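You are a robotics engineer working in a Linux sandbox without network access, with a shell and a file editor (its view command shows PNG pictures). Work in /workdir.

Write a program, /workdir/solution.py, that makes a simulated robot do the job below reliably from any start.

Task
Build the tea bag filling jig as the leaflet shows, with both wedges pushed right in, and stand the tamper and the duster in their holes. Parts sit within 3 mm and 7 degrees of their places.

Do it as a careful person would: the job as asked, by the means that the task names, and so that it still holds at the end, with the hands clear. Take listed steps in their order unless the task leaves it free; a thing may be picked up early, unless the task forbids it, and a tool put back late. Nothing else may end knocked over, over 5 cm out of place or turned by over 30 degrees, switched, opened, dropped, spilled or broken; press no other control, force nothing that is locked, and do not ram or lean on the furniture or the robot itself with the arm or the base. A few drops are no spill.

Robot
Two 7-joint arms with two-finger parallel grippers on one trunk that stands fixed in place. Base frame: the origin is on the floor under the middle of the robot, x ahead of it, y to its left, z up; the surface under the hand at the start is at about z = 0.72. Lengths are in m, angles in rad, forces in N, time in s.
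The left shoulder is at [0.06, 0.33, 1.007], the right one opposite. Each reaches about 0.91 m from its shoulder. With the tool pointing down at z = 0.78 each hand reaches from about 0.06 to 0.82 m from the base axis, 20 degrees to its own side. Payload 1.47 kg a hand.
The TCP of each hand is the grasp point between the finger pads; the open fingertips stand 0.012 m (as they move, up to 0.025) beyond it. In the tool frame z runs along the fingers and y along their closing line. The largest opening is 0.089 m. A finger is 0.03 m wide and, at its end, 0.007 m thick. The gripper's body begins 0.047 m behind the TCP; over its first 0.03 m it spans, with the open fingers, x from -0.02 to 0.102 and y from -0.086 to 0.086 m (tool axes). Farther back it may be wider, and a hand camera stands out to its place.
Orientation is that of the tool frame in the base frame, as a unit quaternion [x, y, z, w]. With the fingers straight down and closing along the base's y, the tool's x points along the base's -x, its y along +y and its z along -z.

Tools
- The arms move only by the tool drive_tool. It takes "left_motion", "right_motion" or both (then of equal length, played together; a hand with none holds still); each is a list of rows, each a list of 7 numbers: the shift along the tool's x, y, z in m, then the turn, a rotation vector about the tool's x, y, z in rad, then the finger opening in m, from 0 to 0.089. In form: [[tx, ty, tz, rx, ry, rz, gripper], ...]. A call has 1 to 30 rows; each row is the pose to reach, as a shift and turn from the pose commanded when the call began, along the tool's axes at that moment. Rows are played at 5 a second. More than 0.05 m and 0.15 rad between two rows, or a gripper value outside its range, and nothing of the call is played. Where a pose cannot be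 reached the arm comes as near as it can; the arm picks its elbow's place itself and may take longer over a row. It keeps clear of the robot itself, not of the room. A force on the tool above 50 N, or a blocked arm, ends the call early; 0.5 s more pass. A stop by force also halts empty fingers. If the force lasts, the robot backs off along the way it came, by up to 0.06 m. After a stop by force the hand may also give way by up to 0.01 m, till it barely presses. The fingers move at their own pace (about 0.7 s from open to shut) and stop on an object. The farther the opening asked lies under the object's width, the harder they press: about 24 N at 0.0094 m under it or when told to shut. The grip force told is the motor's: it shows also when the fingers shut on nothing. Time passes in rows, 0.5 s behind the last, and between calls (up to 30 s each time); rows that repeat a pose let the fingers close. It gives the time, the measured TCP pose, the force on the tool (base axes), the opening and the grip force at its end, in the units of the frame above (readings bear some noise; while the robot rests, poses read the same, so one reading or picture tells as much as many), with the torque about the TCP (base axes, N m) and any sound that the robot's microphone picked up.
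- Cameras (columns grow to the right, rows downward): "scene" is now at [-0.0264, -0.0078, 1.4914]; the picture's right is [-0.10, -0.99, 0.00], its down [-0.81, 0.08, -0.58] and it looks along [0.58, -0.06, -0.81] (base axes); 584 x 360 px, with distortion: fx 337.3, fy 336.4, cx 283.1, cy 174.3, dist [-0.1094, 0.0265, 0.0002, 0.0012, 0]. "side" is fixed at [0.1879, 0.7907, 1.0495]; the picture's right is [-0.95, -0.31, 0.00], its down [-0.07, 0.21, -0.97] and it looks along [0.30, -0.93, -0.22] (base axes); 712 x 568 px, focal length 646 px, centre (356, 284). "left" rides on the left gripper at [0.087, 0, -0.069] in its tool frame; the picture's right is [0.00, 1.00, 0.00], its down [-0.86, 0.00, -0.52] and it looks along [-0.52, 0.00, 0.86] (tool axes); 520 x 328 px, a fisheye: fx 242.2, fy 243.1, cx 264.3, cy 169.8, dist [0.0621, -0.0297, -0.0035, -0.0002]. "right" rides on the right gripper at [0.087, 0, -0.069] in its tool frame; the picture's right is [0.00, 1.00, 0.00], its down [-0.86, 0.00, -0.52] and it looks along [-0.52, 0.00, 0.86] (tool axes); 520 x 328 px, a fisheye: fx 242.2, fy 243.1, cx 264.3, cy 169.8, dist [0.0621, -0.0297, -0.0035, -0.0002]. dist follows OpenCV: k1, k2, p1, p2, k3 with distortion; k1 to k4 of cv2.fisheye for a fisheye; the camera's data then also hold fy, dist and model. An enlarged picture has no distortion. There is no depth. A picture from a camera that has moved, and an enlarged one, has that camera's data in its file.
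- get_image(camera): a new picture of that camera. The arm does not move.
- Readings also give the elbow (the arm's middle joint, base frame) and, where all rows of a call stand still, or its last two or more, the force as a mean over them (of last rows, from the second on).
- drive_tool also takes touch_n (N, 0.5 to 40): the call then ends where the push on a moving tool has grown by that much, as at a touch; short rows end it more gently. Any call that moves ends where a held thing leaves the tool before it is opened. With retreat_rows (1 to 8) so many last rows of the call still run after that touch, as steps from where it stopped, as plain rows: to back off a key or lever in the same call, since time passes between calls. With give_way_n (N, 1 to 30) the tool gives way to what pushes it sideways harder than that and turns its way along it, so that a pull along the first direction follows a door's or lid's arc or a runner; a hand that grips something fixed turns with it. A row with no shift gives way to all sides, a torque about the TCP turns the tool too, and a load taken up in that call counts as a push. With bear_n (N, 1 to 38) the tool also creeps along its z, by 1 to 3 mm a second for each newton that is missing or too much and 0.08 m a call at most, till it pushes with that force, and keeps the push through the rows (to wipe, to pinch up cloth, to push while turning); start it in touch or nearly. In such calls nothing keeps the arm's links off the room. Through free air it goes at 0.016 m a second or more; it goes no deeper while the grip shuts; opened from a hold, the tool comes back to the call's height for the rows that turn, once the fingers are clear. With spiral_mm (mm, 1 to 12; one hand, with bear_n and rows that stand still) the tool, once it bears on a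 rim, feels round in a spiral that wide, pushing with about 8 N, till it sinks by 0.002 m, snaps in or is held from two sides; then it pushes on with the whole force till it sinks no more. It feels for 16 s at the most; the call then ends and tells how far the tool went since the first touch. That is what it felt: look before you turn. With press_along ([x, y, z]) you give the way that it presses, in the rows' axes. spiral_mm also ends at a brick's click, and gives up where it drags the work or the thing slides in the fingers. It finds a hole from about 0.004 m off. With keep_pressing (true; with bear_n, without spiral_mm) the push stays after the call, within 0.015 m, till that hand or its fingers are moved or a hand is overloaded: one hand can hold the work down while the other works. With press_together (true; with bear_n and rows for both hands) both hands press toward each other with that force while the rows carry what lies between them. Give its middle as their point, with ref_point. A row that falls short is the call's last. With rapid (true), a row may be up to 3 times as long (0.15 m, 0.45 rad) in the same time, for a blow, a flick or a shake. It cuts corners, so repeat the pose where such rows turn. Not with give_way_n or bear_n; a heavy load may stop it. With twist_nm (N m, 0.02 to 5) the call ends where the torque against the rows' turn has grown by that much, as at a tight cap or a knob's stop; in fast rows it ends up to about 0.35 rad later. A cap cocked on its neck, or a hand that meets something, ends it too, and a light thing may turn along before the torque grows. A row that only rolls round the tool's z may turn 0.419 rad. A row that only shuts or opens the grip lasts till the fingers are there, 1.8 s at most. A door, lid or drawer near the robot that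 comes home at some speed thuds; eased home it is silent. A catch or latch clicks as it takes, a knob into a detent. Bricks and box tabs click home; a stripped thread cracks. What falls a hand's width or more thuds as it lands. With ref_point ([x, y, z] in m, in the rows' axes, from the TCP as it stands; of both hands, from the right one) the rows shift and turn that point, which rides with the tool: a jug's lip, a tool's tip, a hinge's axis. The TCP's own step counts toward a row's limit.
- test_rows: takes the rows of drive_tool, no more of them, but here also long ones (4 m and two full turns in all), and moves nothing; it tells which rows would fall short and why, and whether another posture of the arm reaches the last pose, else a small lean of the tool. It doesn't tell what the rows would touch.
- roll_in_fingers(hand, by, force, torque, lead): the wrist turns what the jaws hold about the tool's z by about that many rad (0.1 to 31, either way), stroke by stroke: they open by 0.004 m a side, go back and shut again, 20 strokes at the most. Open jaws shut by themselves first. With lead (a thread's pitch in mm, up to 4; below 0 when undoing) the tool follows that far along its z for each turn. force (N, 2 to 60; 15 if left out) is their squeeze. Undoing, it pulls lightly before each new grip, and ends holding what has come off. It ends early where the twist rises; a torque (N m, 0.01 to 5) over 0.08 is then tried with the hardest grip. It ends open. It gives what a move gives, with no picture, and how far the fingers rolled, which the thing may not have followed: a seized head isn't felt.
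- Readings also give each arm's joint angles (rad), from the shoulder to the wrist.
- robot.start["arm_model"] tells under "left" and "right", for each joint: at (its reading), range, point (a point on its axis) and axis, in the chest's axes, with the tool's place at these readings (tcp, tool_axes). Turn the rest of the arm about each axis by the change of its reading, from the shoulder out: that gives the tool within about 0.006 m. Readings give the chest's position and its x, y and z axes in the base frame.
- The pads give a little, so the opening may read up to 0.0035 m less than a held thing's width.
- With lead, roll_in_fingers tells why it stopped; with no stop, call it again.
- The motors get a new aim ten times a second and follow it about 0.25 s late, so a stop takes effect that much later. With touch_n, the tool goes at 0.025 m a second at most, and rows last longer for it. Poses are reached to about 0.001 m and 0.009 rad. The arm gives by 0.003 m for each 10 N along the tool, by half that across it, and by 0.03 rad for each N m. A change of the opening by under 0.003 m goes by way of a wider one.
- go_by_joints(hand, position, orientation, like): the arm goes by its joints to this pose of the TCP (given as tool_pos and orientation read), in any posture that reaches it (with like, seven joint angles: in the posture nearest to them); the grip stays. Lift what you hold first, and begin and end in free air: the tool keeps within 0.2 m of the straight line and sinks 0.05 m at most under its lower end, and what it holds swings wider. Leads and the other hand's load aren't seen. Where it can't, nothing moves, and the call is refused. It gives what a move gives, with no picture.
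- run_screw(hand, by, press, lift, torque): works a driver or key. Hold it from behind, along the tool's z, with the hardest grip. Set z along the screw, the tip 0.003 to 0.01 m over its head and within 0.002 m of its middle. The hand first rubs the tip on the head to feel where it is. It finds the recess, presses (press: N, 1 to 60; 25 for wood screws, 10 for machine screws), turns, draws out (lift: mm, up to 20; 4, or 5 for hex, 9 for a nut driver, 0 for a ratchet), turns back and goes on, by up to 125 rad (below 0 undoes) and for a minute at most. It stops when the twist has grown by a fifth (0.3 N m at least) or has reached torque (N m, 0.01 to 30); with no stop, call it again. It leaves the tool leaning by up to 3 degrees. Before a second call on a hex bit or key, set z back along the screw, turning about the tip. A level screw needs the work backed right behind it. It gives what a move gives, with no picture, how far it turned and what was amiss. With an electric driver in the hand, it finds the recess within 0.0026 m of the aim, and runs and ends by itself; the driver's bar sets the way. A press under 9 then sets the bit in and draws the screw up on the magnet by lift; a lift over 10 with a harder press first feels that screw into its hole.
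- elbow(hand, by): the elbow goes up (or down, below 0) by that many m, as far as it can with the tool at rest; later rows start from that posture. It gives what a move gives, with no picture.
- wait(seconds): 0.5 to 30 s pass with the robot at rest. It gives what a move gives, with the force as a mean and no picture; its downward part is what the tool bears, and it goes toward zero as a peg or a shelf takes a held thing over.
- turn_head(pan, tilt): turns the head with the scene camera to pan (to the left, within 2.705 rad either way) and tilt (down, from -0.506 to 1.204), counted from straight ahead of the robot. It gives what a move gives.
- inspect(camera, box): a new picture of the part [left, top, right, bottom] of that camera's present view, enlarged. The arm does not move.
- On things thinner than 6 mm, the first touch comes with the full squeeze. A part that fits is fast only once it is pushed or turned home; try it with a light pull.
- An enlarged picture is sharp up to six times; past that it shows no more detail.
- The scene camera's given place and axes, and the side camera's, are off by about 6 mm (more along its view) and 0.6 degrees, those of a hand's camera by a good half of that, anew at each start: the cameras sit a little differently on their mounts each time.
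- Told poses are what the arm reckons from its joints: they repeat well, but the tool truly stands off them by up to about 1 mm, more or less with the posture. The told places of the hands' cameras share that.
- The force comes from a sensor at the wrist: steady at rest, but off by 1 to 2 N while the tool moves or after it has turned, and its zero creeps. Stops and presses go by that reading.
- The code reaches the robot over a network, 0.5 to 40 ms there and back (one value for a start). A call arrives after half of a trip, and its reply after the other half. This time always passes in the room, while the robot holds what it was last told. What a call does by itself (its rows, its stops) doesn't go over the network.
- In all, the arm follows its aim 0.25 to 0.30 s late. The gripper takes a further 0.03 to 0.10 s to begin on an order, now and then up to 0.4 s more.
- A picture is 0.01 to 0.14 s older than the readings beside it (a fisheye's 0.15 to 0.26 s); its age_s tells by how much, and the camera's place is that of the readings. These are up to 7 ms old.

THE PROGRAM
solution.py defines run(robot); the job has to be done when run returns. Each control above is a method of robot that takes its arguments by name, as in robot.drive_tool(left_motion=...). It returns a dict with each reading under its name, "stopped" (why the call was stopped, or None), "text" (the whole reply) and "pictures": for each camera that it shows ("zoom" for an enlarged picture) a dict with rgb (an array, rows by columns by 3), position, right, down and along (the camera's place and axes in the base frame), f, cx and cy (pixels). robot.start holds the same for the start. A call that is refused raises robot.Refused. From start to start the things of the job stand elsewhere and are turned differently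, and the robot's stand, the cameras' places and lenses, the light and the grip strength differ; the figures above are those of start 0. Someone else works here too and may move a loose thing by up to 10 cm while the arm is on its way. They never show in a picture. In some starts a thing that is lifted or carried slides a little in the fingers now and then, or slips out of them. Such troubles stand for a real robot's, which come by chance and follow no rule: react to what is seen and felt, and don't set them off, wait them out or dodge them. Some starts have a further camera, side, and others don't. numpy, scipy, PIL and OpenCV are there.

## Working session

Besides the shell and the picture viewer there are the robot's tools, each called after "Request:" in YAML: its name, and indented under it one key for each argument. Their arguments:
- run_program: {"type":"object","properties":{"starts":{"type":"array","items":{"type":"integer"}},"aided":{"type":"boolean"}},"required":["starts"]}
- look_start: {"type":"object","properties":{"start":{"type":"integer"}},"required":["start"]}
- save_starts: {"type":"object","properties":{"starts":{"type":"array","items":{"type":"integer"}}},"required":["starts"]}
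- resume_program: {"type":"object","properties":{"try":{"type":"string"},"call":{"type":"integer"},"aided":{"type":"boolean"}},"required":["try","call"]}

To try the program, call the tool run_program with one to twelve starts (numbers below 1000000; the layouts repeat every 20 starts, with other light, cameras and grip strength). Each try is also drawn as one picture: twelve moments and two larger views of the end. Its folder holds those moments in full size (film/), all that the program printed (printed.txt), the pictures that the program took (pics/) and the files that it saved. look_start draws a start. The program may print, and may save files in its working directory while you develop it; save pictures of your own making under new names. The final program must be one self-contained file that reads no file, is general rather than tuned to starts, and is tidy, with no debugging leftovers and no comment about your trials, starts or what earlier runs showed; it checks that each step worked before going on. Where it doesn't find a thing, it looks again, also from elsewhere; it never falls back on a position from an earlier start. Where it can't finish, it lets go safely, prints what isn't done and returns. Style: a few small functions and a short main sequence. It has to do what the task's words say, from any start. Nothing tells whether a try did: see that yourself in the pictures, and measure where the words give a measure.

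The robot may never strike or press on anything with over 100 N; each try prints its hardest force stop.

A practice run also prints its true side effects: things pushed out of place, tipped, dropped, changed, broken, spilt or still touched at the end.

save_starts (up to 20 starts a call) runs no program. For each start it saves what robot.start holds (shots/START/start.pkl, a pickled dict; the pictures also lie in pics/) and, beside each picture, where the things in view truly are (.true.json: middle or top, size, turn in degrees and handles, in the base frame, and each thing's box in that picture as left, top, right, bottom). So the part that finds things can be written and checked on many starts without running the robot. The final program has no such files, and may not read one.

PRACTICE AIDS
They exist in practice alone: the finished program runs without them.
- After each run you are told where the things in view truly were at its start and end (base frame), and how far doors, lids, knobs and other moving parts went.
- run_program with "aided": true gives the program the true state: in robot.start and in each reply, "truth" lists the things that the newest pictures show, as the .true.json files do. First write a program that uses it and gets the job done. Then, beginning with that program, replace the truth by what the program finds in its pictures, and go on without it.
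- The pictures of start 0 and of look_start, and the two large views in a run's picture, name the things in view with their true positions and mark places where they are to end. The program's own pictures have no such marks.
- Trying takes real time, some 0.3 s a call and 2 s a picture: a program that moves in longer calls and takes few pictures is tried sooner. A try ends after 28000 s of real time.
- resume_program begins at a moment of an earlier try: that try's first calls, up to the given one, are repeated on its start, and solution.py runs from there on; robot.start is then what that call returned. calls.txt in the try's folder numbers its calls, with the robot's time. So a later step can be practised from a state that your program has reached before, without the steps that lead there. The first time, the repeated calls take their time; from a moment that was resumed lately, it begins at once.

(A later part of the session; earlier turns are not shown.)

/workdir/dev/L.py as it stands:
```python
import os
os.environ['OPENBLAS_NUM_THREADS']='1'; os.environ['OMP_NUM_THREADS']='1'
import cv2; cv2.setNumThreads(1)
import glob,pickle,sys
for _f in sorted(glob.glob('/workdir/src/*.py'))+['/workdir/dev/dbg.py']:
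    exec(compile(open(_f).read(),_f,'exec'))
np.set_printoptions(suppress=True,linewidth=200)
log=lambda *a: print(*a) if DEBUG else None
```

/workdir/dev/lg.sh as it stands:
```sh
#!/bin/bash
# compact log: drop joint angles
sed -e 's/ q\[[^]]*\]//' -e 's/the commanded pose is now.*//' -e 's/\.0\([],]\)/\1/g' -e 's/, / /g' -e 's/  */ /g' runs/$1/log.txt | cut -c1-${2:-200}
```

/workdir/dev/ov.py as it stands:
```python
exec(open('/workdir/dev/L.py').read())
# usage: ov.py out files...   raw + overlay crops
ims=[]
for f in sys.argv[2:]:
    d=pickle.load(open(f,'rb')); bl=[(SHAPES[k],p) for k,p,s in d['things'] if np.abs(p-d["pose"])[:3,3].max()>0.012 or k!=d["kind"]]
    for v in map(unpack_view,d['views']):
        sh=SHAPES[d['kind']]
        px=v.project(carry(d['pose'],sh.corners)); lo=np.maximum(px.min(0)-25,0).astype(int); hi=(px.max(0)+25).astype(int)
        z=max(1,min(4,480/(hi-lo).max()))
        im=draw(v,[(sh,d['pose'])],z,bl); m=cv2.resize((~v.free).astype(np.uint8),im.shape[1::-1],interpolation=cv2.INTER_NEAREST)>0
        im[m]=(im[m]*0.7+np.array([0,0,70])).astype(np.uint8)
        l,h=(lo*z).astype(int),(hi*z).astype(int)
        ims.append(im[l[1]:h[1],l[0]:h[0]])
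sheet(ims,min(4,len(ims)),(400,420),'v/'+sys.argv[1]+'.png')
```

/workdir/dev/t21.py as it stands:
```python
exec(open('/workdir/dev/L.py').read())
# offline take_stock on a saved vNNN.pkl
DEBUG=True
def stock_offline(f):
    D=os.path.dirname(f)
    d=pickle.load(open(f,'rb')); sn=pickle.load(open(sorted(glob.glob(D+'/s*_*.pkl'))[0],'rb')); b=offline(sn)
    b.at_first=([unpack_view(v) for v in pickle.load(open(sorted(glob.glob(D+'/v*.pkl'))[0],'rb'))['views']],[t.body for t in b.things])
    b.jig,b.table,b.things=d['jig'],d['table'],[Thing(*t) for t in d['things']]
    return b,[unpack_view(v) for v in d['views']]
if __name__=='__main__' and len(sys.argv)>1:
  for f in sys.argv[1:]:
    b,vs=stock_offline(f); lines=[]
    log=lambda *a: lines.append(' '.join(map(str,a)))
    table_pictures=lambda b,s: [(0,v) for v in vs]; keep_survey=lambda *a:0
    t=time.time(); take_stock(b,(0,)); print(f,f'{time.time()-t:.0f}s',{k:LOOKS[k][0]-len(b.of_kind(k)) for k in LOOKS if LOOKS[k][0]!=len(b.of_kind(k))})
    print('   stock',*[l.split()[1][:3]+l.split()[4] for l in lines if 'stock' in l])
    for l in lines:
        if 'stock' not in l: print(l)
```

Request:
run_program:
  starts: [1,3,6,22,27,37,29,34]

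```text
start 1: the program did not end by itself; ended at 419 s after 331 calls; force stops 0; side effects: none; picture: runs/018_start1/film.png
truly, at the start (base frame, m): jig base middle [0.59, -0.115, 0.732], turned -90.0 degrees; bag holder middle [0.536, -0.408, 0.757], turned -1.0 degrees; bag holder middle [0.424, -0.454, 0.757], turned 93.0 degrees; bag holder middle [0.409, -0.114, 0.757], turned 93.0 degrees; bag holder middle [0.523, -0.479, 0.757], turned -123.0 degrees; upright middle [0.438, -0.356, 0.783], turned 117.0 degrees; upright middle [0.387, -0.269, 0.783], turned -163.0 degrees; funnel bar middle [0.481, -0.129, 0.726], turned -92.0 degrees; locking wedge middle [0.416, 0.158, 0.729], turned 177.0 degrees; locking wedge middle [0.431, 0.26, 0.729], turned -24.0 degrees; leaf funnel middle [0.613, 0.096, 0.757], turned -66.0 degrees; leaf funnel middle [0.522, 0.107, 0.757], turned 163.0 degrees; leaf funnel middle [0.397, 0.021, 0.757], turned -156.0 degrees; leaf funnel middle [0.6, 0.309, 0.757], turned 172.0 degrees; leaf tamper middle [0.619, -0.463, 0.771], turned -90.0 degrees; leaf duster middle [0.619, -0.518, 0.772], turned -90.0 degrees
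truly, at the end (base frame, m): jig base middle [0.59, -0.115, 0.732], turned -90.0 degrees; bag holder middle [0.61, -0.022, 0.765], turned -90.0 degrees; bag holder middle [0.61, -0.084, 0.765], turned 90.0 degrees; bag holder middle [0.61, -0.146, 0.765], turned 90.0 degrees; bag holder middle [0.61, -0.208, 0.765], turned -89.0 degrees; upright middle [0.44, -0.406, 0.783], turned -179.0 degrees; upright middle [0.387, -0.269, 0.783], turned -163.0 degrees; funnel bar middle [0.481, -0.129, 0.726], turned -92.0 degrees; locking wedge middle [0.416, 0.158, 0.729], turned 177.0 degrees; locking wedge middle [0.431, 0.26, 0.729], turned -24.0 degrees; leaf funnel middle [0.613, 0.096, 0.757], turned -66.0 degrees; leaf funnel middle [0.522, 0.107, 0.757], turned 163.0 degrees; leaf funnel middle [0.397, 0.021, 0.757], turned -156.0 degrees; leaf funnel middle [0.6, 0.309, 0.757], turned 172.0 degrees; leaf tamper middle [0.619, -0.463, 0.771], turned -90.0 degrees; leaf duster middle [0.619, -0.518, 0.772], turned -90.0 degrees
Setback: the upright does not go in.

start 3: the program ran to its end; ended at 814 s after 522 calls; force stops 0; side effects: none; picture: runs/018_start3/film.png
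truly, at the start (base frame, m): jig base middle [0.59, -0.115, 0.732], turned -90.0 degrees; bag holder middle [0.391, -0.246, 0.757], turned -99.0 degrees; bag holder middle [0.404, -0.326, 0.757], turned -5.0 degrees; bag holder middle [0.496, -0.516, 0.757], turned 34.0 degrees; bag holder middle [0.553, -0.41, 0.757], turned -25.0 degrees; upright middle [0.396, -0.09, 0.783], turned -165.0 degrees; upright middle [0.461, -0.437, 0.783], turned 15.0 degrees; funnel bar middle [0.486, -0.178, 0.726], turned -91.0 degrees; locking wedge middle [0.408, 0.065, 0.729], turned 38.0 degrees; locking wedge middle [0.417, 0.2, 0.729], turned -145.0 degrees; leaf funnel middle [0.505, 0.225, 0.757], turned -8.0 degrees; leaf funnel middle [0.491, 0.132, 0.757], turned -27.0 degrees; leaf funnel middle [0.413, 0.301, 0.757], turned -95.0 degrees; leaf funnel middle [0.605, 0.099, 0.761], turned -88.0 degrees; leaf tamper middle [0.632, -0.445, 0.771], turned -90.0 degrees; leaf duster middle [0.632, -0.5, 0.772], turned -90.0 degrees
truly, at the end (base frame, m): jig base middle [0.59, -0.115, 0.732], turned -90.0 degrees; bag holder middle [0.61, -0.208, 0.765], turned -89.0 degrees; bag holder middle [0.61, -0.084, 0.765], turned -90.0 degrees; bag holder middle [0.61, -0.022, 0.765], turned -90.0 degrees; bag holder middle [0.61, -0.146, 0.765], turned -90.0 degrees; upright middle [0.61, 0.025, 0.791], turned -90.0 degrees; upright middle [0.61, -0.255, 0.791], turned 90.0 degrees; funnel bar middle [0.61, -0.115, 0.83], turned -90.0 degrees; locking wedge middle [0.611, 0.031, 0.845], turned 90.0 degrees; locking wedge middle [0.611, -0.263, 0.845], turned -90.0 degrees; leaf funnel middle [0.611, -0.085, 0.83], turned -37.0 degrees; leaf funnel middle [0.61, -0.208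, 0.83], turned -57.0 degrees; leaf funnel middle [0.611, -0.023, 0.83], turned -124.0 degrees; leaf funnel middle [0.611, -0.146, 0.83], turned -87.0 degrees; leaf tamper middle [0.556, -0.065, 0.775], turned -47.0 degrees; leaf duster middle [0.556, -0.166, 0.776], turned -47.0 degrees
Setback: the right hand was stopped on its way (stopped in row 4 (right hand): the held thing left the tool; the commanded pose is now the measured one).
The jig is built.

start 6: the program ran to its end; ended at 723 s after 489 calls; force stops 0; side effects: none; picture: runs/018_start6/film.png
truly, at the start (base frame, m): jig base middle [0.64, -0.015, 0.732], turned -90.0 degrees; bag holder middle [0.504, -0.247, 0.757], turned -107.0 degrees; bag holder middle [0.503, -0.411, 0.757], turned 58.0 degrees; bag holder middle [0.426, -0.351, 0.757], turned -93.0 degrees; bag holder middle [0.443, -0.206, 0.757], turned -79.0 degrees; upright middle [0.519, -0.325, 0.783], turned -49.0 degrees; upright middle [0.581, -0.386, 0.783], turned 114.0 degrees; funnel bar middle [0.533, -0.019, 0.726], turned -93.0 degrees; locking wedge middle [0.432, 0.142, 0.729], turned 70.0 degrees; locking wedge middle [0.442, 0.355, 0.729], turned 98.0 degrees; leaf funnel middle [0.575, 0.353, 0.761], turned -86.0 degrees; leaf funnel middle [0.5, 0.214, 0.757], turned -120.0 degrees; leaf funnel middle [0.445, 0.016, 0.757], turned 144.0 degrees; leaf funnel middle [0.664, 0.275, 0.761], turned -86.0 degrees; leaf tamper middle [0.664, -0.341, 0.771], turned -97.0 degrees; leaf duster middle [0.657, -0.396, 0.772], turned -97.0 degrees
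truly, at the end (base frame, m): jig base middle [0.64, -0.015, 0.732], turned -90.0 degrees; bag holder middle [0.66, 0.016, 0.765], turned -90.0 degrees; bag holder middle [0.66, 0.078, 0.765], turned -90.0 degrees; bag holder middle [0.66, -0.047, 0.765], turned -90.0 degrees; bag holder middle [0.66, -0.108, 0.765], turned -89.0 degrees; upright middle [0.66, 0.125, 0.791], turned 90.0 degrees; upright middle [0.66, -0.155, 0.791], turned 90.0 degrees; funnel bar middle [0.66, -0.015, 0.83], turned -90.0 degrees; locking wedge middle [0.661, -0.162, 0.845], turned -90.0 degrees; locking wedge middle [0.66, 0.131, 0.845], turned 90.0 degrees; leaf funnel middle [0.66, 0.015, 0.83], turned -120.0 degrees; leaf funnel middle [0.661, 0.078, 0.83], turned -135.0 degrees; leaf funnel middle [0.661, -0.109, 0.83], turned 126.0 degrees; leaf funnel middle [0.661, -0.046, 0.83], turned -105.0 degrees; leaf tamper middle [0.606, 0.034, 0.775], turned -59.0 degrees; leaf duster middle [0.606, -0.065, 0.776], turned -59.0 degrees
The jig is built.

start 22: the program ran to its end; ended at 1519 s after 903 calls; force stops 0; side effects: none; picture: runs/018_start22/film.png
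truly, at the start (base frame, m): jig base middle [0.59, -0.015, 0.732], turned -90.0 degrees; bag holder middle [0.498, -0.25, 0.757], turned 171.0 degrees; bag holder middle [0.411, -0.21, 0.757], turned -118.0 degrees; bag holder middle [0.456, -0.408, 0.757], turned -146.0 degrees; bag holder middle [0.535, -0.436, 0.757], turned 134.0 degrees; upright middle [0.488, -0.317, 0.783], turned 21.0 degrees; upright middle [0.443, -0.326, 0.783], turned -174.0 degrees; funnel bar middle [0.49, 0.007, 0.726], turned 90.0 degrees; locking wedge middle [0.453, 0.248, 0.729], turned 82.0 degrees; locking wedge middle [0.388, 0.285, 0.729], turned 58.0 degrees; leaf funnel middle [0.566, 0.188, 0.757], turned 91.0 degrees; leaf funnel middle [0.407, 0.136, 0.757], turned -124.0 degrees; leaf funnel middle [0.41, 0.403, 0.757], turned -95.0 degrees; leaf funnel middle [0.604, 0.379, 0.757], turned -169.0 degrees; leaf tamper middle [0.609, -0.369, 0.771], turned -90.0 degrees; leaf duster middle [0.609, -0.424, 0.772], turned -90.0 degrees
truly, at the end (base frame, m): jig base middle [0.59, -0.015, 0.732], turned -90.0 degrees; bag holder middle [0.61, 0.017, 0.765], turned 90.0 degrees; bag holder middle [0.61, -0.108, 0.765], turned -90.0 degrees; bag holder middle [0.609, -0.046, 0.765], turned -90.0 degrees; bag holder middle [0.61, 0.078, 0.765], turned -90.0 degrees; upright middle [0.61, -0.155, 0.791], turned 90.0 degrees; upright middle [0.61, 0.125, 0.791], turned -90.0 degrees; funnel bar middle [0.61, -0.015, 0.83], turned 90.0 degrees; locking wedge middle [0.61, 0.131, 0.845], turned 90.0 degrees; locking wedge middle [0.61, -0.162, 0.845], turned -90.0 degrees; leaf funnel middle [0.61, -0.046, 0.83], turned 180.0 degrees; leaf funnel middle [0.609, -0.108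, 0.83], turned -133.0 degrees; leaf funnel middle [0.611, 0.077, 0.83], turned -139.0 degrees; leaf funnel middle [0.61, 0.015, 0.83], turned 160.0 degrees; leaf tamper middle [0.556, 0.036, 0.775], turned -45.0 degrees; leaf duster middle [0.556, -0.066, 0.776], turned -30.0 degrees
Setback: the right hand was stopped on its way (stopped (right hand): the held thing left the tool; the commanded pose is now the measured one).
Setback: the right hand was stopped on its way (stopped (right hand): the held thing left the tool; the commanded pose is now the measured one).
Setback: the left hand was stopped on its way (stopped (left hand): the held thing left the tool; the commanded pose is now the measured one).
Setback: the fingers did not close on the wedge.
Setback: the left hand was stopped on its way (stopped (left hand): the held thing left the tool; the commanded pose is now the measured one).
Setback: the funnel is not where it was.
The jig is built.

start 27: the program ran to its end; ended at 1793 s after 925 calls; force stops 0; side effects: none; picture: runs/018_start27/film.png
truly, at the start (base frame, m): jig base middle [0.59, -0.015, 0.732], turned -90.0 degrees; bag holder middle [0.413, -0.084, 0.757], turned -134.0 degrees; bag holder middle [0.437, -0.387, 0.757], turned -133.0 degrees; bag holder middle [0.486, -0.266, 0.757], turned -83.0 degrees; bag holder middle [0.395, -0.233, 0.757], turned -10.0 degrees; upright middle [0.549, -0.252, 0.783], turned -14.0 degrees; upright middle [0.619, -0.271, 0.787], turned -88.0 degrees; funnel bar middle [0.488, -0.037, 0.726], turned -90.0 degrees; locking wedge middle [0.407, 0.225, 0.729], turned -139.0 degrees; locking wedge middle [0.371, 0.285, 0.729], turned -133.0 degrees; leaf funnel middle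 [0.448, 0.322, 0.757], turned 17.0 degrees; leaf funnel middle [0.609, 0.313, 0.761], turned -91.0 degrees; leaf funnel middle [0.557, 0.201, 0.757], turned -102.0 degrees; leaf funnel middle [0.489, 0.405, 0.757], turned 153.0 degrees; leaf tamper middle [0.621, -0.326, 0.771], turned -88.0 degrees; leaf duster middle [0.623, -0.381, 0.772], turned -88.0 degrees
truly, at the end (base frame, m): jig base middle [0.59, -0.015, 0.732], turned -90.0 degrees; bag holder middle [0.61, 0.016, 0.765], turned -90.0 degrees; bag holder middle [0.61, -0.108, 0.765], turned -90.0 degrees; bag holder middle [0.61, 0.078, 0.765], turned -90.0 degrees; bag holder middle [0.61, -0.046, 0.765], turned -90.0 degrees; upright middle [0.61, 0.125, 0.791], turned 90.0 degrees; upright middle [0.61, -0.155, 0.791], turned -90.0 degrees; funnel bar middle [0.488, -0.037, 0.726], turned -90.0 degrees; locking wedge middle [0.407, 0.225, 0.729], turned -139.0 degrees; locking wedge middle [0.371, 0.285, 0.729], turned -133.0 degrees; leaf funnel middle [0.448, 0.322, 0.757], turned 17.0 degrees; leaf funnel middle [0.609, 0.314, 0.761], turned -91.0 degrees; leaf funnel middle [0.48, -0.316, 0.737], turned -2.0 degrees; leaf funnel middle [0.489, 0.405, 0.757], turned 153.0 degrees; leaf tamper middle [0.621, -0.326, 0.771], turned -88.0 degrees; leaf duster middle [0.623, -0.381, 0.772], turned -88.0 degrees
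Setback: the funnel is not where it was.
Not done: bar to be set in, wedge to be set in, wedge to be set in, funnel to be set in, funnel to be set in, funnel to be set in, funnel to be set in, tamper to be set in, duster to be set in.

start 37: the program ran to its end; ended at 1492 s after 973 calls; force stops 0; side effects: none; picture: runs/018_start37/film.png
truly, at the start (base frame, m): jig base middle [0.64, -0.115, 0.732], turned -90.0 degrees; bag holder middle [0.454, -0.168, 0.757], turned 16.0 degrees; bag holder middle [0.434, -0.52, 0.757], turned -44.0 degrees; bag holder middle [0.515, -0.488, 0.757], turned -81.0 degrees; bag holder middle [0.579, -0.459, 0.757], turned 117.0 degrees; upright middle [0.501, -0.412, 0.783], turned -19.0 degrees; upright middle [0.558, -0.342, 0.783], turned 52.0 degrees; funnel bar middle [0.543, -0.096, 0.726], turned 91.0 degrees; locking wedge middle [0.452, 0.125, 0.729], turned -76.0 degrees; locking wedge middle [0.495, 0.177, 0.729], turned -173.0 degrees; leaf funnel middle [0.47, -0.027, 0.757], turned -180.0 degrees; leaf funnel middle [0.551, 0.291, 0.757], turned 79.0 degrees; leaf funnel middle [0.572, 0.131, 0.761], turned -89.0 degrees; leaf funnel middle [0.665, 0.254, 0.757], turned -70.0 degrees; leaf tamper middle [0.679, -0.444, 0.771], turned -89.0 degrees; leaf duster middle [0.68, -0.499, 0.772], turned -89.0 degrees
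truly, at the end (base frame, m): jig base middle [0.64, -0.115, 0.732], turned -90.0 degrees; bag holder middle [0.66, -0.208, 0.765], turned -89.0 degrees; bag holder middle [0.661, -0.084, 0.765], turned -90.0 degrees; bag holder middle [0.66, -0.021, 0.765], turned -90.0 degrees; bag holder middle [0.66, -0.146, 0.765], turned 90.0 degrees; upright middle [0.66, 0.025, 0.791], turned 90.0 degrees; upright middle [0.66, -0.255, 0.791], turned 90.0 degrees; funnel bar middle [0.661, -0.114, 0.83], turned 90.0 degrees; locking wedge middle [0.661, -0.262, 0.845], turned -90.0 degrees; locking wedge middle [0.66, 0.032, 0.845], turned 90.0 degrees; leaf funnel middle [0.661, -0.206, 0.83], turned 149.0 degrees; leaf funnel middle [0.661, -0.021, 0.83], turned 47.0 degrees; leaf funnel middle [0.661, -0.146, 0.83], turned -106.0 degrees; leaf funnel middle [0.661, -0.084, 0.83], turned -87.0 degrees; leaf tamper middle [0.606, -0.065, 0.775], turned -45.0 degrees; leaf duster middle [0.606, -0.165, 0.776], turned -61.0 degrees
Setback: the fingers met something on the way to the wedge.
Setback: the fingers met something on the way to the wedge.
Setback: the fingers met something on the way to the wedge.
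Setback: the fingers met something on the way to the wedge.
Setback: the fingers met something on the way to the wedge.
Setback: the fingers met something on the way to the wedge.
Setback: the fingers met something on the way to the wedge.
Setback: the fingers met something on the way to the wedge.
Setback: the fingers met something on the way to the wedge.
Setback: the fingers met something on the way to the wedge.
Setback: the fingers met something on the way to the wedge.
Setback: the fingers met something on the way to the wedge.
Not done: wedge to be pushed right in.

start 29: the program ran to its end; ended at 1197 s after 734 calls; force stops 0; side effects: none; picture: runs/018_start29/film.png
truly, at the start (base frame, m): jig base middle [0.69, -0.165, 0.732], turned -90.0 degrees; bag holder middle [0.492, -0.385, 0.757], turned -106.0 degrees; bag holder middle [0.512, -0.501, 0.757], turned -92.0 degrees; bag holder middle [0.513, -0.24, 0.757], turned -100.0 degrees; bag holder middle [0.595, -0.398, 0.757], turned -1.0 degrees; upright middle [0.634, -0.529, 0.783], turned -39.0 degrees; upright middle [0.571, -0.492, 0.783], turned -4.0 degrees; funnel bar middle [0.585, -0.165, 0.726], turned -88.0 degrees; locking wedge middle [0.52, 0.071, 0.729], turned 36.0 degrees; locking wedge middle [0.5, 0.227, 0.729], turned -47.0 degrees; leaf funnel middle [0.618, 0.243, 0.757], turned -132.0 degrees; leaf funnel middle [0.721, 0.234, 0.757], turned 144.0 degrees; leaf funnel middle [0.494, -0.098, 0.757], turned 168.0 degrees; leaf funnel middle [0.551, 0.148, 0.757], turned -179.0 degrees; leaf tamper middle [0.732, -0.495, 0.771], turned -90.0 degrees; leaf duster middle [0.732, -0.55, 0.772], turned -90.0 degrees
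truly, at the end (base frame, m): jig base middle [0.69, -0.165, 0.732], turned -90.0 degrees; bag holder middle [0.71, -0.196, 0.765], turned -90.0 degrees; bag holder middle [0.711, -0.073, 0.765], turned 90.0 degrees; bag holder middle [0.71, -0.258, 0.765], turned -90.0 degrees; bag holder middle [0.711, -0.134, 0.765], turned -90.0 degrees; upright middle [0.71, -0.025, 0.791], turned 90.0 degrees; upright middle [0.71, -0.305, 0.791], turned 90.0 degrees; funnel bar middle [0.711, -0.165, 0.83], turned -90.0 degrees; locking wedge middle [0.711, -0.007, 0.845], turned 90.0 degrees; locking wedge middle [0.711, -0.312, 0.845], turned -90.0 degrees; leaf funnel middle [0.618, 0.243, 0.757], turned -132.0 degrees; leaf funnel middle [0.721, 0.234, 0.757], turned 144.0 degrees; leaf funnel middle [0.494, -0.098, 0.757], turned 168.0 degrees; leaf funnel middle [0.551, 0.148, 0.757], turned -179.0 degrees; leaf tamper middle [0.732, -0.495, 0.771], turned -90.0 degrees; leaf duster middle [0.732, -0.55, 0.772], turned -90.0 degrees
Setback: the holder is not seen in the hand.
Setback: the holder is not seen in the hand.
Setback: there is no way to bring a wedge to its seat.
Setback: the wedge is out of reach.
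Setback: the wedge is out of reach.
Setback: the wedge is out of reach.
Setback: the wedge is out of reach.
Setback: the wedge is out of reach.
Setback: the wedge is out of reach.
Setback: the wedge is out of reach.
Setback: the wedge is out of reach.
Setback: the wedge is out of reach.
Setback: the wedge is out of reach.
Not done: wedge to be pushed right in, funnel to be set in, funnel to be set in, funnel to be set in, funnel to be set in, tamper to be set in, duster to be set in.

start 34: the program ran to its end; ended at 2146 s after 945 calls; force stops 0; side effects: none; picture: runs/018_start34/film.png
truly, at the start (base frame, m): jig base middle [0.64, -0.015, 0.732], turned -90.0 degrees; bag holder middle [0.462, -0.396, 0.757], turned -170.0 degrees; bag holder middle [0.569, -0.252, 0.757], turned -136.0 degrees; bag holder middle [0.554, -0.411, 0.757], turned 104.0 degrees; bag holder middle [0.437, -0.223, 0.757], turned -139.0 degrees; upright middle [0.511, -0.287, 0.783], turned 173.0 degrees; upright middle [0.509, -0.347, 0.783], turned -90.0 degrees; funnel bar middle [0.537, -0.019, 0.726], turned -89.0 degrees; locking wedge middle [0.516, 0.203, 0.729], turned -111.0 degrees; locking wedge middle [0.442, 0.256, 0.729], turned 4.0 degrees; leaf funnel middle [0.576, 0.34, 0.757], turned -131.0 degrees; leaf funnel middle [0.663, 0.319, 0.761], turned -82.0 degrees; leaf funnel middle [0.446, 0.177, 0.757], turned -163.0 degrees; leaf funnel middle [0.463, 0.31, 0.757], turned 178.0 degrees; leaf tamper middle [0.656, -0.337, 0.771], turned -99.0 degrees; leaf duster middle [0.648, -0.391, 0.772], turned -99.0 degrees
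truly, at the end (base frame, m): jig base middle [0.64, -0.015, 0.732], turned -90.0 degrees; bag holder middle [0.66, -0.108, 0.765], turned 90.0 degrees; bag holder middle [0.66, 0.016, 0.765], turned 90.0 degrees; bag holder middle [0.66, 0.078, 0.765], turned 90.0 degrees; bag holder middle [0.66, -0.046, 0.765], turned -90.0 degrees; upright middle [0.66, 0.125, 0.791], turned -90.0 degrees; upright middle [0.66, -0.155, 0.791], turned -90.0 degrees; funnel bar middle [0.66, -0.014, 0.83], turned -90.0 degrees; locking wedge middle [0.481, 0.054, 0.729], turned -90.0 degrees; locking wedge middle [0.47, 0.294, 0.729], turned -90.0 degrees; leaf funnel middle [0.576, 0.34, 0.757], turned -131.0 degrees; leaf funnel middle [0.663, 0.319, 0.761], turned -82.0 degrees; leaf funnel middle [0.446, 0.177, 0.757], turned -163.0 degrees; leaf funnel middle [0.471, -0.114, 0.737], turned 151.0 degrees; leaf tamper middle [0.656, -0.337, 0.771], turned -99.0 degrees; leaf duster middle [0.648, -0.391, 0.772], turned -99.0 degrees
Setback: the right hand was stopped on its way (stopped in row 6 (right hand): the held thing left the tool; the commanded pose is now the measured one).
Not done: wedge to be set in, wedge to be set in, funnel to be set in, funnel to be set in, funnel to be set in, funnel to be set in, tamper to be set in, duster to be set in.
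```

```bash
cd /workdir; cat runs/018_start1/printed.txt | tail -20; dev/lg.sh 018_start1 150 | grep -n 'PLAN\|SETBACK' ; dev/lg.sh 018_start1 170 | awk '/PLAN upright/{c++} c>=1' | head -60; tail -5 runs/018_start1/log.txt | cut -c1-250
```

```text
Setback: the upright does not go in.
51:PLAN holder holder right 0.01 [-6.64e+01 -3.65e+02 2.00e-01] [2.000e-02 7.000e-02 5.699e+01] [ 20. -93. 8.] [ 0. 0. 90.]
76:PLAN holder holder right 0.1 [-181.3 0.7 0.6] [ 5.000e-02 -5.000e-02 9.268e+01] [ 20. -31. 8.] [ 0. 0. 90.]
101:PLAN holder holder right 0.27 [-165.4 -339.6 0.6] [7.000e-02 3.000e-02 9.452e+01] [20. 31. 8.] [ 0. 0. 90.]
126:PLAN holder holder right 0.53 [ -53.9 -294.3 0.4] [-1.00e-02 -2.20e-01 1.77e+02] [20. 93. 8.] [ 0. 0. 90.]
153:PLAN upright upright right 0.23 [-151.8 -240.2 0.3] [-6.000e-02 1.000e-02 -6.182e+01] [ 20. -140. 8.] [ -0. -0. -90.]
345:SETBACK the upright does not go in
PLAN upright upright right 0.23 [-151.8 -240.2 0.3] [-6.000e-02 1.000e-02 -6.182e+01] [ 20. -140. 8.] [ -0. -0. -90.]
 #141 220s r drive [0 0 0 0 0 0 30] -> [610.6 -22.1 858.8] F[0 -0.2 -0.2] g30.0 
 #142 223s r go_by -> [439.8 -355.6 903.4] F[0.1 -0.3 0.2] g30.0 
pick upright right moved [ 0.7 -1.8 -0.1] [ 0.52 -0.09 -1.76] 0.97 0.93
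 #145 228s r drive [-2.4 0.5 70.4 -2.9 3.9 25.2 30] {'touch_n': 5} -> [438.2 -357.4 832.1] F[-0.1 0 0.1] g30.0 
 #146 230s r drive [0 0 0 0 0 0 2] -> [437.9 -357.2 833.2] F[-0.5 0.2 1.3] g14.0 
 #147 231s r drive [0.1 0.1 -40 -0 -0 0 2] -> [437.4 -357.4 872.9] F[-0.2 -0.1 -0.8] g14.0 
 #148 232s r go_by -> [612.2 -255 939.9] F[0.1 -0.2 -0.2] g14.0 
 #149 234s r drive [-0 0 60 0 0 -0 2] -> [611.9 -256.1 879.6] F[0.2 -1.4 0.9] g14.0 
 reg [-0.8 -1.3 0.2] [-0.02 -0.07 0. ] 0.87 0.32
 reg [-0.1 0.1 0.2] [ 0.03 -0. -0.01] 0.86 0.45
 held [0.2 0.5 1.9] [ 0.33 -1.21 0.29] 0.67 0.57
 vs seat [-0.4 -1.1 36.6] [-1.05 0. -0.08]
 #153 237s r drive [-1 0.4 11.6 -0.1 18.2 -1.4 2] {'touch_n': 6} -> [610.7 -256.1 868.1] F[0.3 -0.4 -0.4] g14.0 
 reg [-1. -1.2 0.3] [-0.04 -0.08 -0.01] 0.83 0.31
 reg [-0.1 0.1 0.2] [ 0.03 -0.01 -0.01] 0.87 0.44
 held [-0.1 0.2 1.6] [ 0.28 -0.39 0.29] 0.73 0.6
 vs seat [-0.7 -1.4 23.5] [-0.75 0.54 -0.35]
 #157 241s r drive [-0.2 -0.4 4.5 -9.3 13.1 -6.3 2] {'touch_n': 6} -> [610.1 -255.8 866.4] F[0.1 -0.1 -0.3] g14.0 stopped in row 1 (right hand): the force on the tool cha
 #158 242s r drive [-0.1 -0.1 24.8 -7.3 5.1 -6.3 2] {'touch_n': 6} -> [611.2 -255.7 866.6] F[0.3 0.2 0.1] g14.0 stopped in row 3 (right hand): the force on the tool chang
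 CAUGHT upright 22.0
 #159 243s r drive [0 0 -2 0 -0 0 2] {'touch_n': 12} -> [610.7 -255.7 868.6] F[-0.8 0.3 -0.8] g14.0 
 #160 244s r drive [-0.2 -0.9 4.9 -1.4 7.1 -4.2 2] {'touch_n': 6} -> [610.9 -255.4 866.6] F[-0.3 0 0.1] g14.0 stopped in row 1 (right hand): the force on the tool changed
 #161 245s r drive [-1 -0.8 24.9 -3.4 3.1 -0.2 2] {'touch_n': 6} -> [610.7 -255.3 866.6] F[-0.3 -0.1 0.2] g14.0 stopped in row 3 (right hand): the force on the tool chang
 CAUGHT upright 22.0
 #162 246s r drive [0.1 0 -2 -0 -0 -0 2] {'touch_n': 12} -> [610.1 -254.4 868.2] F[-0.4 1.1 -0.8] g14.0 
 #163 247s r drive [0.3 2.4 4.6 2.6 -6.8 -0.2 2] {'touch_n': 6} -> [611.8 -255.6 866.8] F[-0.5 1.2 0.4] g14.0 stopped in row 1 (right hand): the force on the tool changed
 #164 248s r drive [-1.8 1 25.1 -3.4 5.1 -2.2 2] {'touch_n': 6} -> [610.5 -256.5 866.4] F[0.2 1.1 0.1] g14.0 stopped in row 3 (right hand): the force on the tool changed 
 CAUGHT upright 21.8
 #165 249s r drive [0.1 0 -2 0 -0 0 2] {'touch_n': 12} -> [609.9 -256.8 868.8] F[0 1.3 -0.3] g14.0 
 #166 250s r drive [1.8 -1 5.2 -1.4 -4.9 -0.2 2] {'touch_n': 6} -> [610.6 -256.6 866.6] F[-0.3 0.5 0.7] g14.0 stopped in row 1 (right hand): the force on the tool changed
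 #167 251s r drive [0.4 -1.1 25 0.6 -4.9 -0.2 2] {'touch_n': 6} -> [611.8 -255.7 866.6] F[-0.4 0.6 0.2] g14.0 stopped in row 3 (right hand): the force on the tool changed
 CAUGHT upright 22.0
 #168 252s r drive [0.1 0 -2 0 0 -0 2] {'touch_n': 12} -> [611.7 -255.9 868.2] F[0.2 1.3 -1] g14.0 
 #169 252s r drive [-2.6 -0.2 4.5 2.5 -4.9 7.8 2] {'touch_n': 6} -> [611.3 -255.9 866.5] F[1 0.1 3.8] g14.0 
 #170 254s r drive [-2.7 -0.5 24.8 2.7 -6.8 -2.2 2] {'touch_n': 6} -> [610.6 -256 866.5] F[0.1 0.1 0.7] g14.0 stopped in row 4 (right hand): the force on the tool changed
 CAUGHT upright 21.9
 #171 254s r drive [0.1 0 -2 -0 0 -0 2] {'touch_n': 12} -> [610.4 -256.2 868.3] F[0.1 -0.1 -0.7] g14.0 
 #172 255s r drive [0 -2.4 4.6 2.7 -10.8 -2.2 2] {'touch_n': 6} -> [611.4 -255.3 866.5] F[0.2 -0.2 0.4] g14.0 stopped in row 1 (right hand): the force on the tool changed
 #173 256s r drive [-1.6 -1.8 24.8 2.6 -2.8 -2.2 2] {'touch_n': 6} -> [610.7 -254.7 866.3] F[1.4 -0.5 0.1] g14.0 stopped in row 3 (right hand): the force on the tool chan
 CAUGHT upright 21.7
 #174 257s r drive [0.1 0 -2 0 -0 -0 2] {'touch_n': 12} -> [610.2 -254 868.1] F[1.5 -0.9 -1.1] g14.0 
 #175 258s r drive [0.2 3.8 4.5 6.7 -6.8 -2.1 2] {'touch_n': 6} -> [610.5 -255.3 866.5] F[0.4 -0.2 0.2] g14.0 stopped in row 1 (right hand): the force on the tool changed
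 #176 260s r drive [-0.9 2.4 24.9 -5.4 -6.9 3.7 2] {'touch_n': 6} -> [611.2 -256.2 866.6] F[2.3 0.9 0.3] g14.0 stopped in row 3 (right hand): the force on the tool change
 CAUGHT upright 22.0
 #177 260s r drive [0.1 0 -2 0 -0 0 2] {'touch_n': 12} -> [610.6 -257.6 868.4] F[0.8 1 -0.1] g14.0 
 #178 261s r drive [1.1 -2.8 4.8 -3.4 9.1 -2.2 2] {'touch_n': 6} -> [610.6 -257 866.4] F[0.5 0.3 0.4] g14.0 stopped in row 1 (right hand): the force on the tool changed b
 #179 262s r drive [0.7 -2.5 24.7 0.6 7.2 -2.2 2] {'touch_n': 6} -> [611.9 -256 866.5] F[-0.3 -0.1 0.1] g14.0 stopped in row 3 (right hand): the force on the tool changed
 CAUGHT upright 21.9
 #180 263s r drive [0 0 -2 0 -0 0 2] {'touch_n': 12} -> [611.5 -255 868.1] F[-0.9 -0.4 -0.6] g14.0 
 #181 264s r drive [-2.3 1.8 4.4 6.6 -0.8 -4.1 2] {'touch_n': 6} -> [610.2 -256.3 866.1] F[-0.4 -0.4 2.4] g14.0 
 #182 265s r drive [-1.5 0.3 24.4 -3.4 -6.9 3.8 2] {'touch_n': 6} -> [609.5 -256.7 866.3] F[0.4 0.7 -0.1] g14.0 stopped in row 3 (right hand): the force on the tool chang
 CAUGHT upright 21.7
 #183 266s r drive [0.1 0 -2 -0 -0 0 2] {'touch_n': 12} -> [609.4 -256.7 868.1] F[1.7 0.9 -1] g14.0 
 #184 267s r drive [2.3 0.2 4.5 -3.4 -6.9 3.7 2] {'touch_n': 6} -> [610.8 -256.9 866.5] F[1.3 0.2 -0.2] g14.0 stopped in row 1 (right hand): the force on the tool changed
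 #185 268s r drive [0.4 -0.3 24.9 -3.4 3.1 -2.2 2] {'touch_n': 6} -> [611 -256.4 866.5] F[0 1.1 0.4] g14.0 stopped in row 3 (right hand): the force on the tool changed by
 CAUGHT upright 21.9
 #186 269s r drive [0 0 -2 -0 0 -0 2] {'touch_n': 12} -> [610.5 -256.7 868] F[0.5 1.5 -0.9] g14.0 
 #187 269s r drive [-1.3 -1.9 4.3 -1.4 3.2 -4.2 2] {'touch_n': 6} -> [610.5 -255.6 866.4] F[-0.6 0.5 3.3] g14.0 
 #188 270s r drive [-1.9 -1.1 24.7 6.5 1.1 5.9 2] {'touch_n': 6} -> [609.8 -255.4 866.1] F[1.5 0.3 -0.2] g14.0 stopped in row 3 (right hand): the force on the tool change
   strange [-154. -316.   12.] 0 0.28
   find upright [0.49, 0.45, 0.38]
   strange [-162. -252.   12.] 0 0.2
   find upright [0.47]
   strange [ -34. -308.   12.] 0 0.17
```

```bash
cd /workdir; dev/lg.sh 018_start1 170 | awk '/SETBACK/{c++} c>=1' | grep -v go_by| head -60; dev/lg.sh 018_start1 170 | grep 'held\|vs seat' | tail -14; ls runs/018_start1 | tr '\n' ' '; tail -3 runs/018_start1/calls.txt | cut -c1-200; dmesg 2>/dev/null | tail -5; cat /sys/fs/cgroup/memory.events /sys/fs/cgroup/memory.max /sys/fs/cgroup/memory.peak 2>/dev/null; free -m
```

```text
SETBACK the upright does not go in
 #288 363s r drive [2.7 2.9 -79.9 -0 0 -0 2] -> [609.9 -256 946.4] F[-0.1 -0.1 -0.8] g14.4 
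 held [-4.1 -0.8 1.6] [0.55 2.61 0. ] 0.71 0.58
 #292 368s r drive [3.7 -0.5 31.4 -10.3 -49.3 -4.2 2] {'touch_n': 3} -> [440.7 -404.1 857.5] F[0.3 -0.4 0.9] g14.4 stopped in row 1 (right hand): the force on the tool ch
 #293 370s r drive [0 0 0 0 0 0 24] -> [440.7 -404.1 857.5] F[0.3 0 -0.1] g23.6 
 #294 371s r drive [0.7 2.7 -80 0 -0 -0 24] -> [439.9 -404.1 937.2] F[-0.1 0.2 -0.5] g23.6 
 #295 372s l drive [0 0 0 0 0 0 89] -> [259.9 380.2 1060.1] F[0.3 -0.1 -0.6] g88.8 
 #297 376s r drive [0 0 0 0 0 0 89] -> [259.9 -440.5 1060] F[0.4 -0.1 0.3] g88.8 
 base 0.83 [-0.1 0. 0.4] [ 0. -0.03 0. ]
 stock bar False 0.9 1.83 [-0.1 0.1 0. ] [ 0.12 -0.02 0.02]
 stock tool rack False 0.85 1.66 [ 0.2 -0.2 -0.1] [ 0.4 -0.28 0.22]
 stock funnel rack False 0.87 1.7 [-0.1 0.1 -0.2] [0.21 0.19 0.15]
 stock upright False 0.66 1.31 [ 0.1 -0.2 0.5] [-0. 0.01 -0.46]
 stock upright False 0.48 0.88 [ 0.5 -0.3 0.3] [-0.64 0.03 1.48]
 stock holder True 0.79 1.59 [ 0.2 0.3 -0.1] [ 0.33 -0.18 -0. ]
 stock holder True 0.77 1.56 [ 0.2 0.1 -0.1] [ 0.22 -0.05 0.77]
 stock holder True 0.82 1.61 [0.1 0.3 0.1] [0.33 0.01 0.34]
 stock holder True 0.74 1.54 [-0.1 0.1 0. ] [ 0.08 0.11 -0.29]
 stock duster False 0.88 1.45 [ 0. -0.4 -0.1] [-0.11 0.1 0.06]
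 stock tamper False 0.75 1.43 [-0. -0.3 -0.2] [ 0.05 -0.04 0.01]
 stock funnel False 0.68 1.42 [ 0.1 -0.3 -0.3] [-0.39 0.33 0.06]
 stock funnel False 0.66 1.38 [-0.7 -0.1 -0.5] [-0.29 0.45 0.02]
 stock funnel False 0.65 1.39 [ 0.1 -0.3 0.2] [-0.05 0.06 0.03]
 stock funnel False 0.61 1.3 [0.7 0.6 0.7] [ 0.34 -0.1 0.02]
 stock wedge False 0.76 1.44 [-0.3 0.1 -0.1] [ 0.07 0.01 -0.25]
 stock wedge False 0.69 1.35 [ 0.3 0. -0.2] [-0.02 -0.1 -0.1 ]
 find upright []
 find upright [1.35 0.38 0.26]
 find upright [1.3]
 find upright [0.23]
 find upright [0.33]
 strange [-154. -316. 12.] 0 0.28
 find upright [0.49 0.45 0.38]
 strange [-162. -252. 12.] 0 0.2
 find upright [0.47]
 strange [ -34. -308. 12.] 0 0.17
 vs seat [-0.2 -0.4 24.9] [-0.51 0.07 0.2 ]
 held [0.2 0.5 1.9] [ 0.33 -1.21 0.29] 0.67 0.57
 vs seat [-0.4 -1.1 36.6] [-1.05 0. -0.08]
 held [-0.1 0.2 1.6] [ 0.28 -0.39 0.29] 0.73 0.6
 vs seat [-0.7 -1.4 23.5] [-0.75 0.54 -0.35]
 held [ 0.2 0.2 -0.2] [ 0.42 -0.53 0.01] 0.73 0.63
 vs seat [-0.4 -0.7 23.3] [0.18 0.38 0.35]
 held [ 0.5 0.1 -0.1] [ 0.13 -0.46 0.05] 0.71 0.61
 vs seat [-0.6 -0.8 25.1] [-0.64 0.19 -0.28]
 held [-0.6 0.2 -0.4] [0.75 0.86 0.17] 0.72 0.6
 vs seat [-0.4 -1.9 22.9] [ 0.81 0.15 -0.43]
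 held [-0.5 0.2 1.3] [-0.02 0.41 0.28] 0.82 0.69
 vs seat [-0.7 -1.7 23.9] [-0.04 0.11 -0.13]
 held [-4.1 -0.8 1.6] [0.55 2.61 0. ] 0.71 0.58
calls.txt film film.png k001_pick_holder.pkl k002_held_holder.pkl k003_held_holder.pkl k004_seated_holder.pkl k005_pick_holder.pkl k006_held_holder.pkl k007_held_holder.pkl k008_seated_holder.pkl k009_pick_holder.pkl k010_held_holder.pkl k011_held_holder.pkl k012_seated_holder.pkl k013_pick_holder.pkl k014_held_holder.pkl k015_held_holder.pkl k016_seated_holder.pkl k017_pick_upright.pkl k018_held_upright.pkl k019_held_upright.pkl k020_held_upright.pkl k021_held_upright.pkl k022_held_upright.pkl k023_held_upright.pkl k024_held_upright.pkl log.txt pics printed.txt s046_holder.pkl s069_holder.pkl s092_holder.pkl s115_holder.pkl s140_upright.pkl solution.py v046.pkl v331.pkl 329 418.3 s go_by_joints
330 419.4 s wait
331 419.4 s inspect
               total        used        free      shared  buff/cache   available
Mem:            3984         343        3084          13         785        3641
Swap:              0           0           0
```

```bash
cd /workdir; python dev/ov.py a $(ls runs/018_start1/k*held_upright* | head -2); /usr/bin/time -v python dev/t21.py runs/018_start1/$(ls runs/018_start1 | grep '^v' | tail -1) 2>&1 | grep -v '^\s[A-Z].*: ' | head -50; 
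```

```text
bash: line 126: /usr/bin/time: No such file or directory
```

View /workdir/v/a.png

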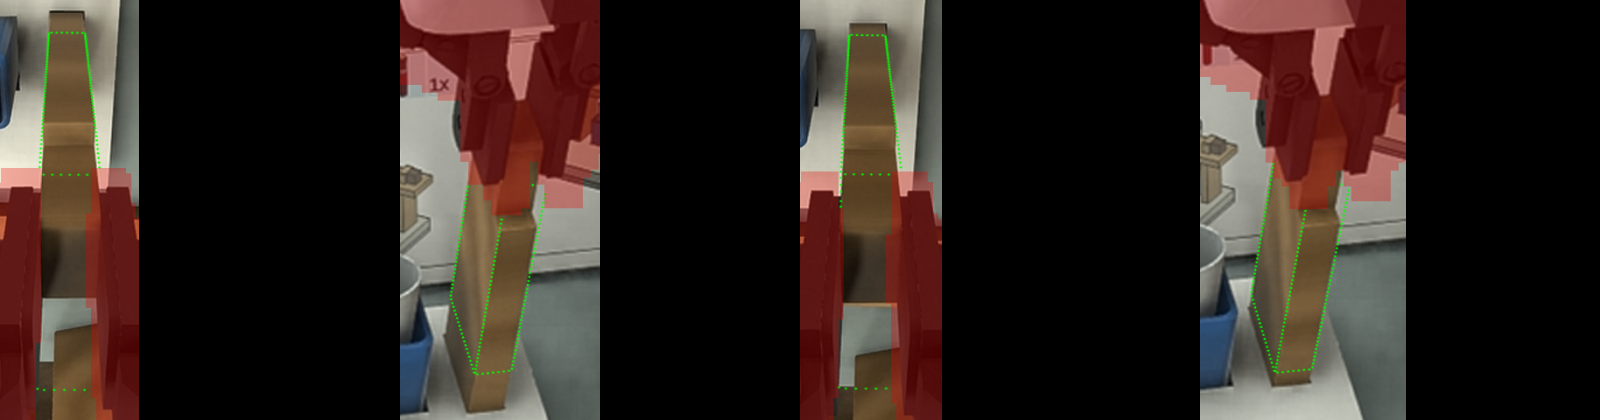

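```bash
cd /workdir; cat >> dev/t21.py <<'E'
    import resource; print('peak MB',resource.getrusage(resource.RUSAGE_SELF).ru_maxrss//1024, [v.rgb.shape for v in vs[:5]],[list(v.fields) for v in vs[:5]])
E
python dev/t21.py runs/018_start1/v331.pkl 2>&1 | tail -34
```

```text
runs/018_start1/v331.pkl 75s {}
   stock bar1.83 too0.85 fun0.87 upr1.31 upr0.88 hol1.59 hol1.56 hol1.61 hol1.54 dus1.45 tam1.43 fun1.42 fun1.38 fun1.39 fun1.3 wed1.44 wed1.35
   base 0.83 [-0.1  0.   0.4] [ 0.   -0.03  0.  ]
   find upright []
   find upright [1.35, 0.38, 0.26]
   find upright [1.3]
   find upright [0.23]
   find upright [0.33]
   strange [-154. -316.   12.] 0 0.28
   find upright [0.49, 0.45, 0.38]
   strange [-162. -252.   12.] 0 0.2
   find upright [0.47]
   strange [ -34. -308.   12.] 0 0.17
   find upright [0.64, 0.62, 0.62]
   strange [ -42. -364.   12.] 0 0.16
   find upright [0.71, 0.6, 0.45]
   strange [-178. -364.   12.] 0 0.12
   find upright [0.5, 0.42]
   strange [-18.  20.  36.] 0 0.11
   find upright [0.29, 0.28]
   strange [-18. -36.  36.] 0 0.1
   find upright []
   strange [-170.  -20.   12.] 0 0.1
   find upright [0.57, 0.49, 0.41]
   strange [-18.  76.  36.] 0 0.09
   find upright [0.3]
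   strange [-18. -92.  36.] 0 0.08
   find upright []
   strange [ -18. -412.   12.] 0 0.04
   find upright [0.53, 0.45, 0.39]
   strange [  30. -388.   35.] 0 0.04
   find upright [0.85, 0.68, 0.55]
   adopt upright 1.35 10 [-150.  -290.6   -0.2] [   0.17   -0.26 -177.51]
peak MB 729 [(359, 584, 3), (359, 584, 3), (359, 584, 3), (520, 520, 3), (520, 520, 3)] [[1, 2, 3, 4], [1, 2, 4, 3], [1, 2, 3], [1, 2, 3], [1, 3, 4, 5]]
```

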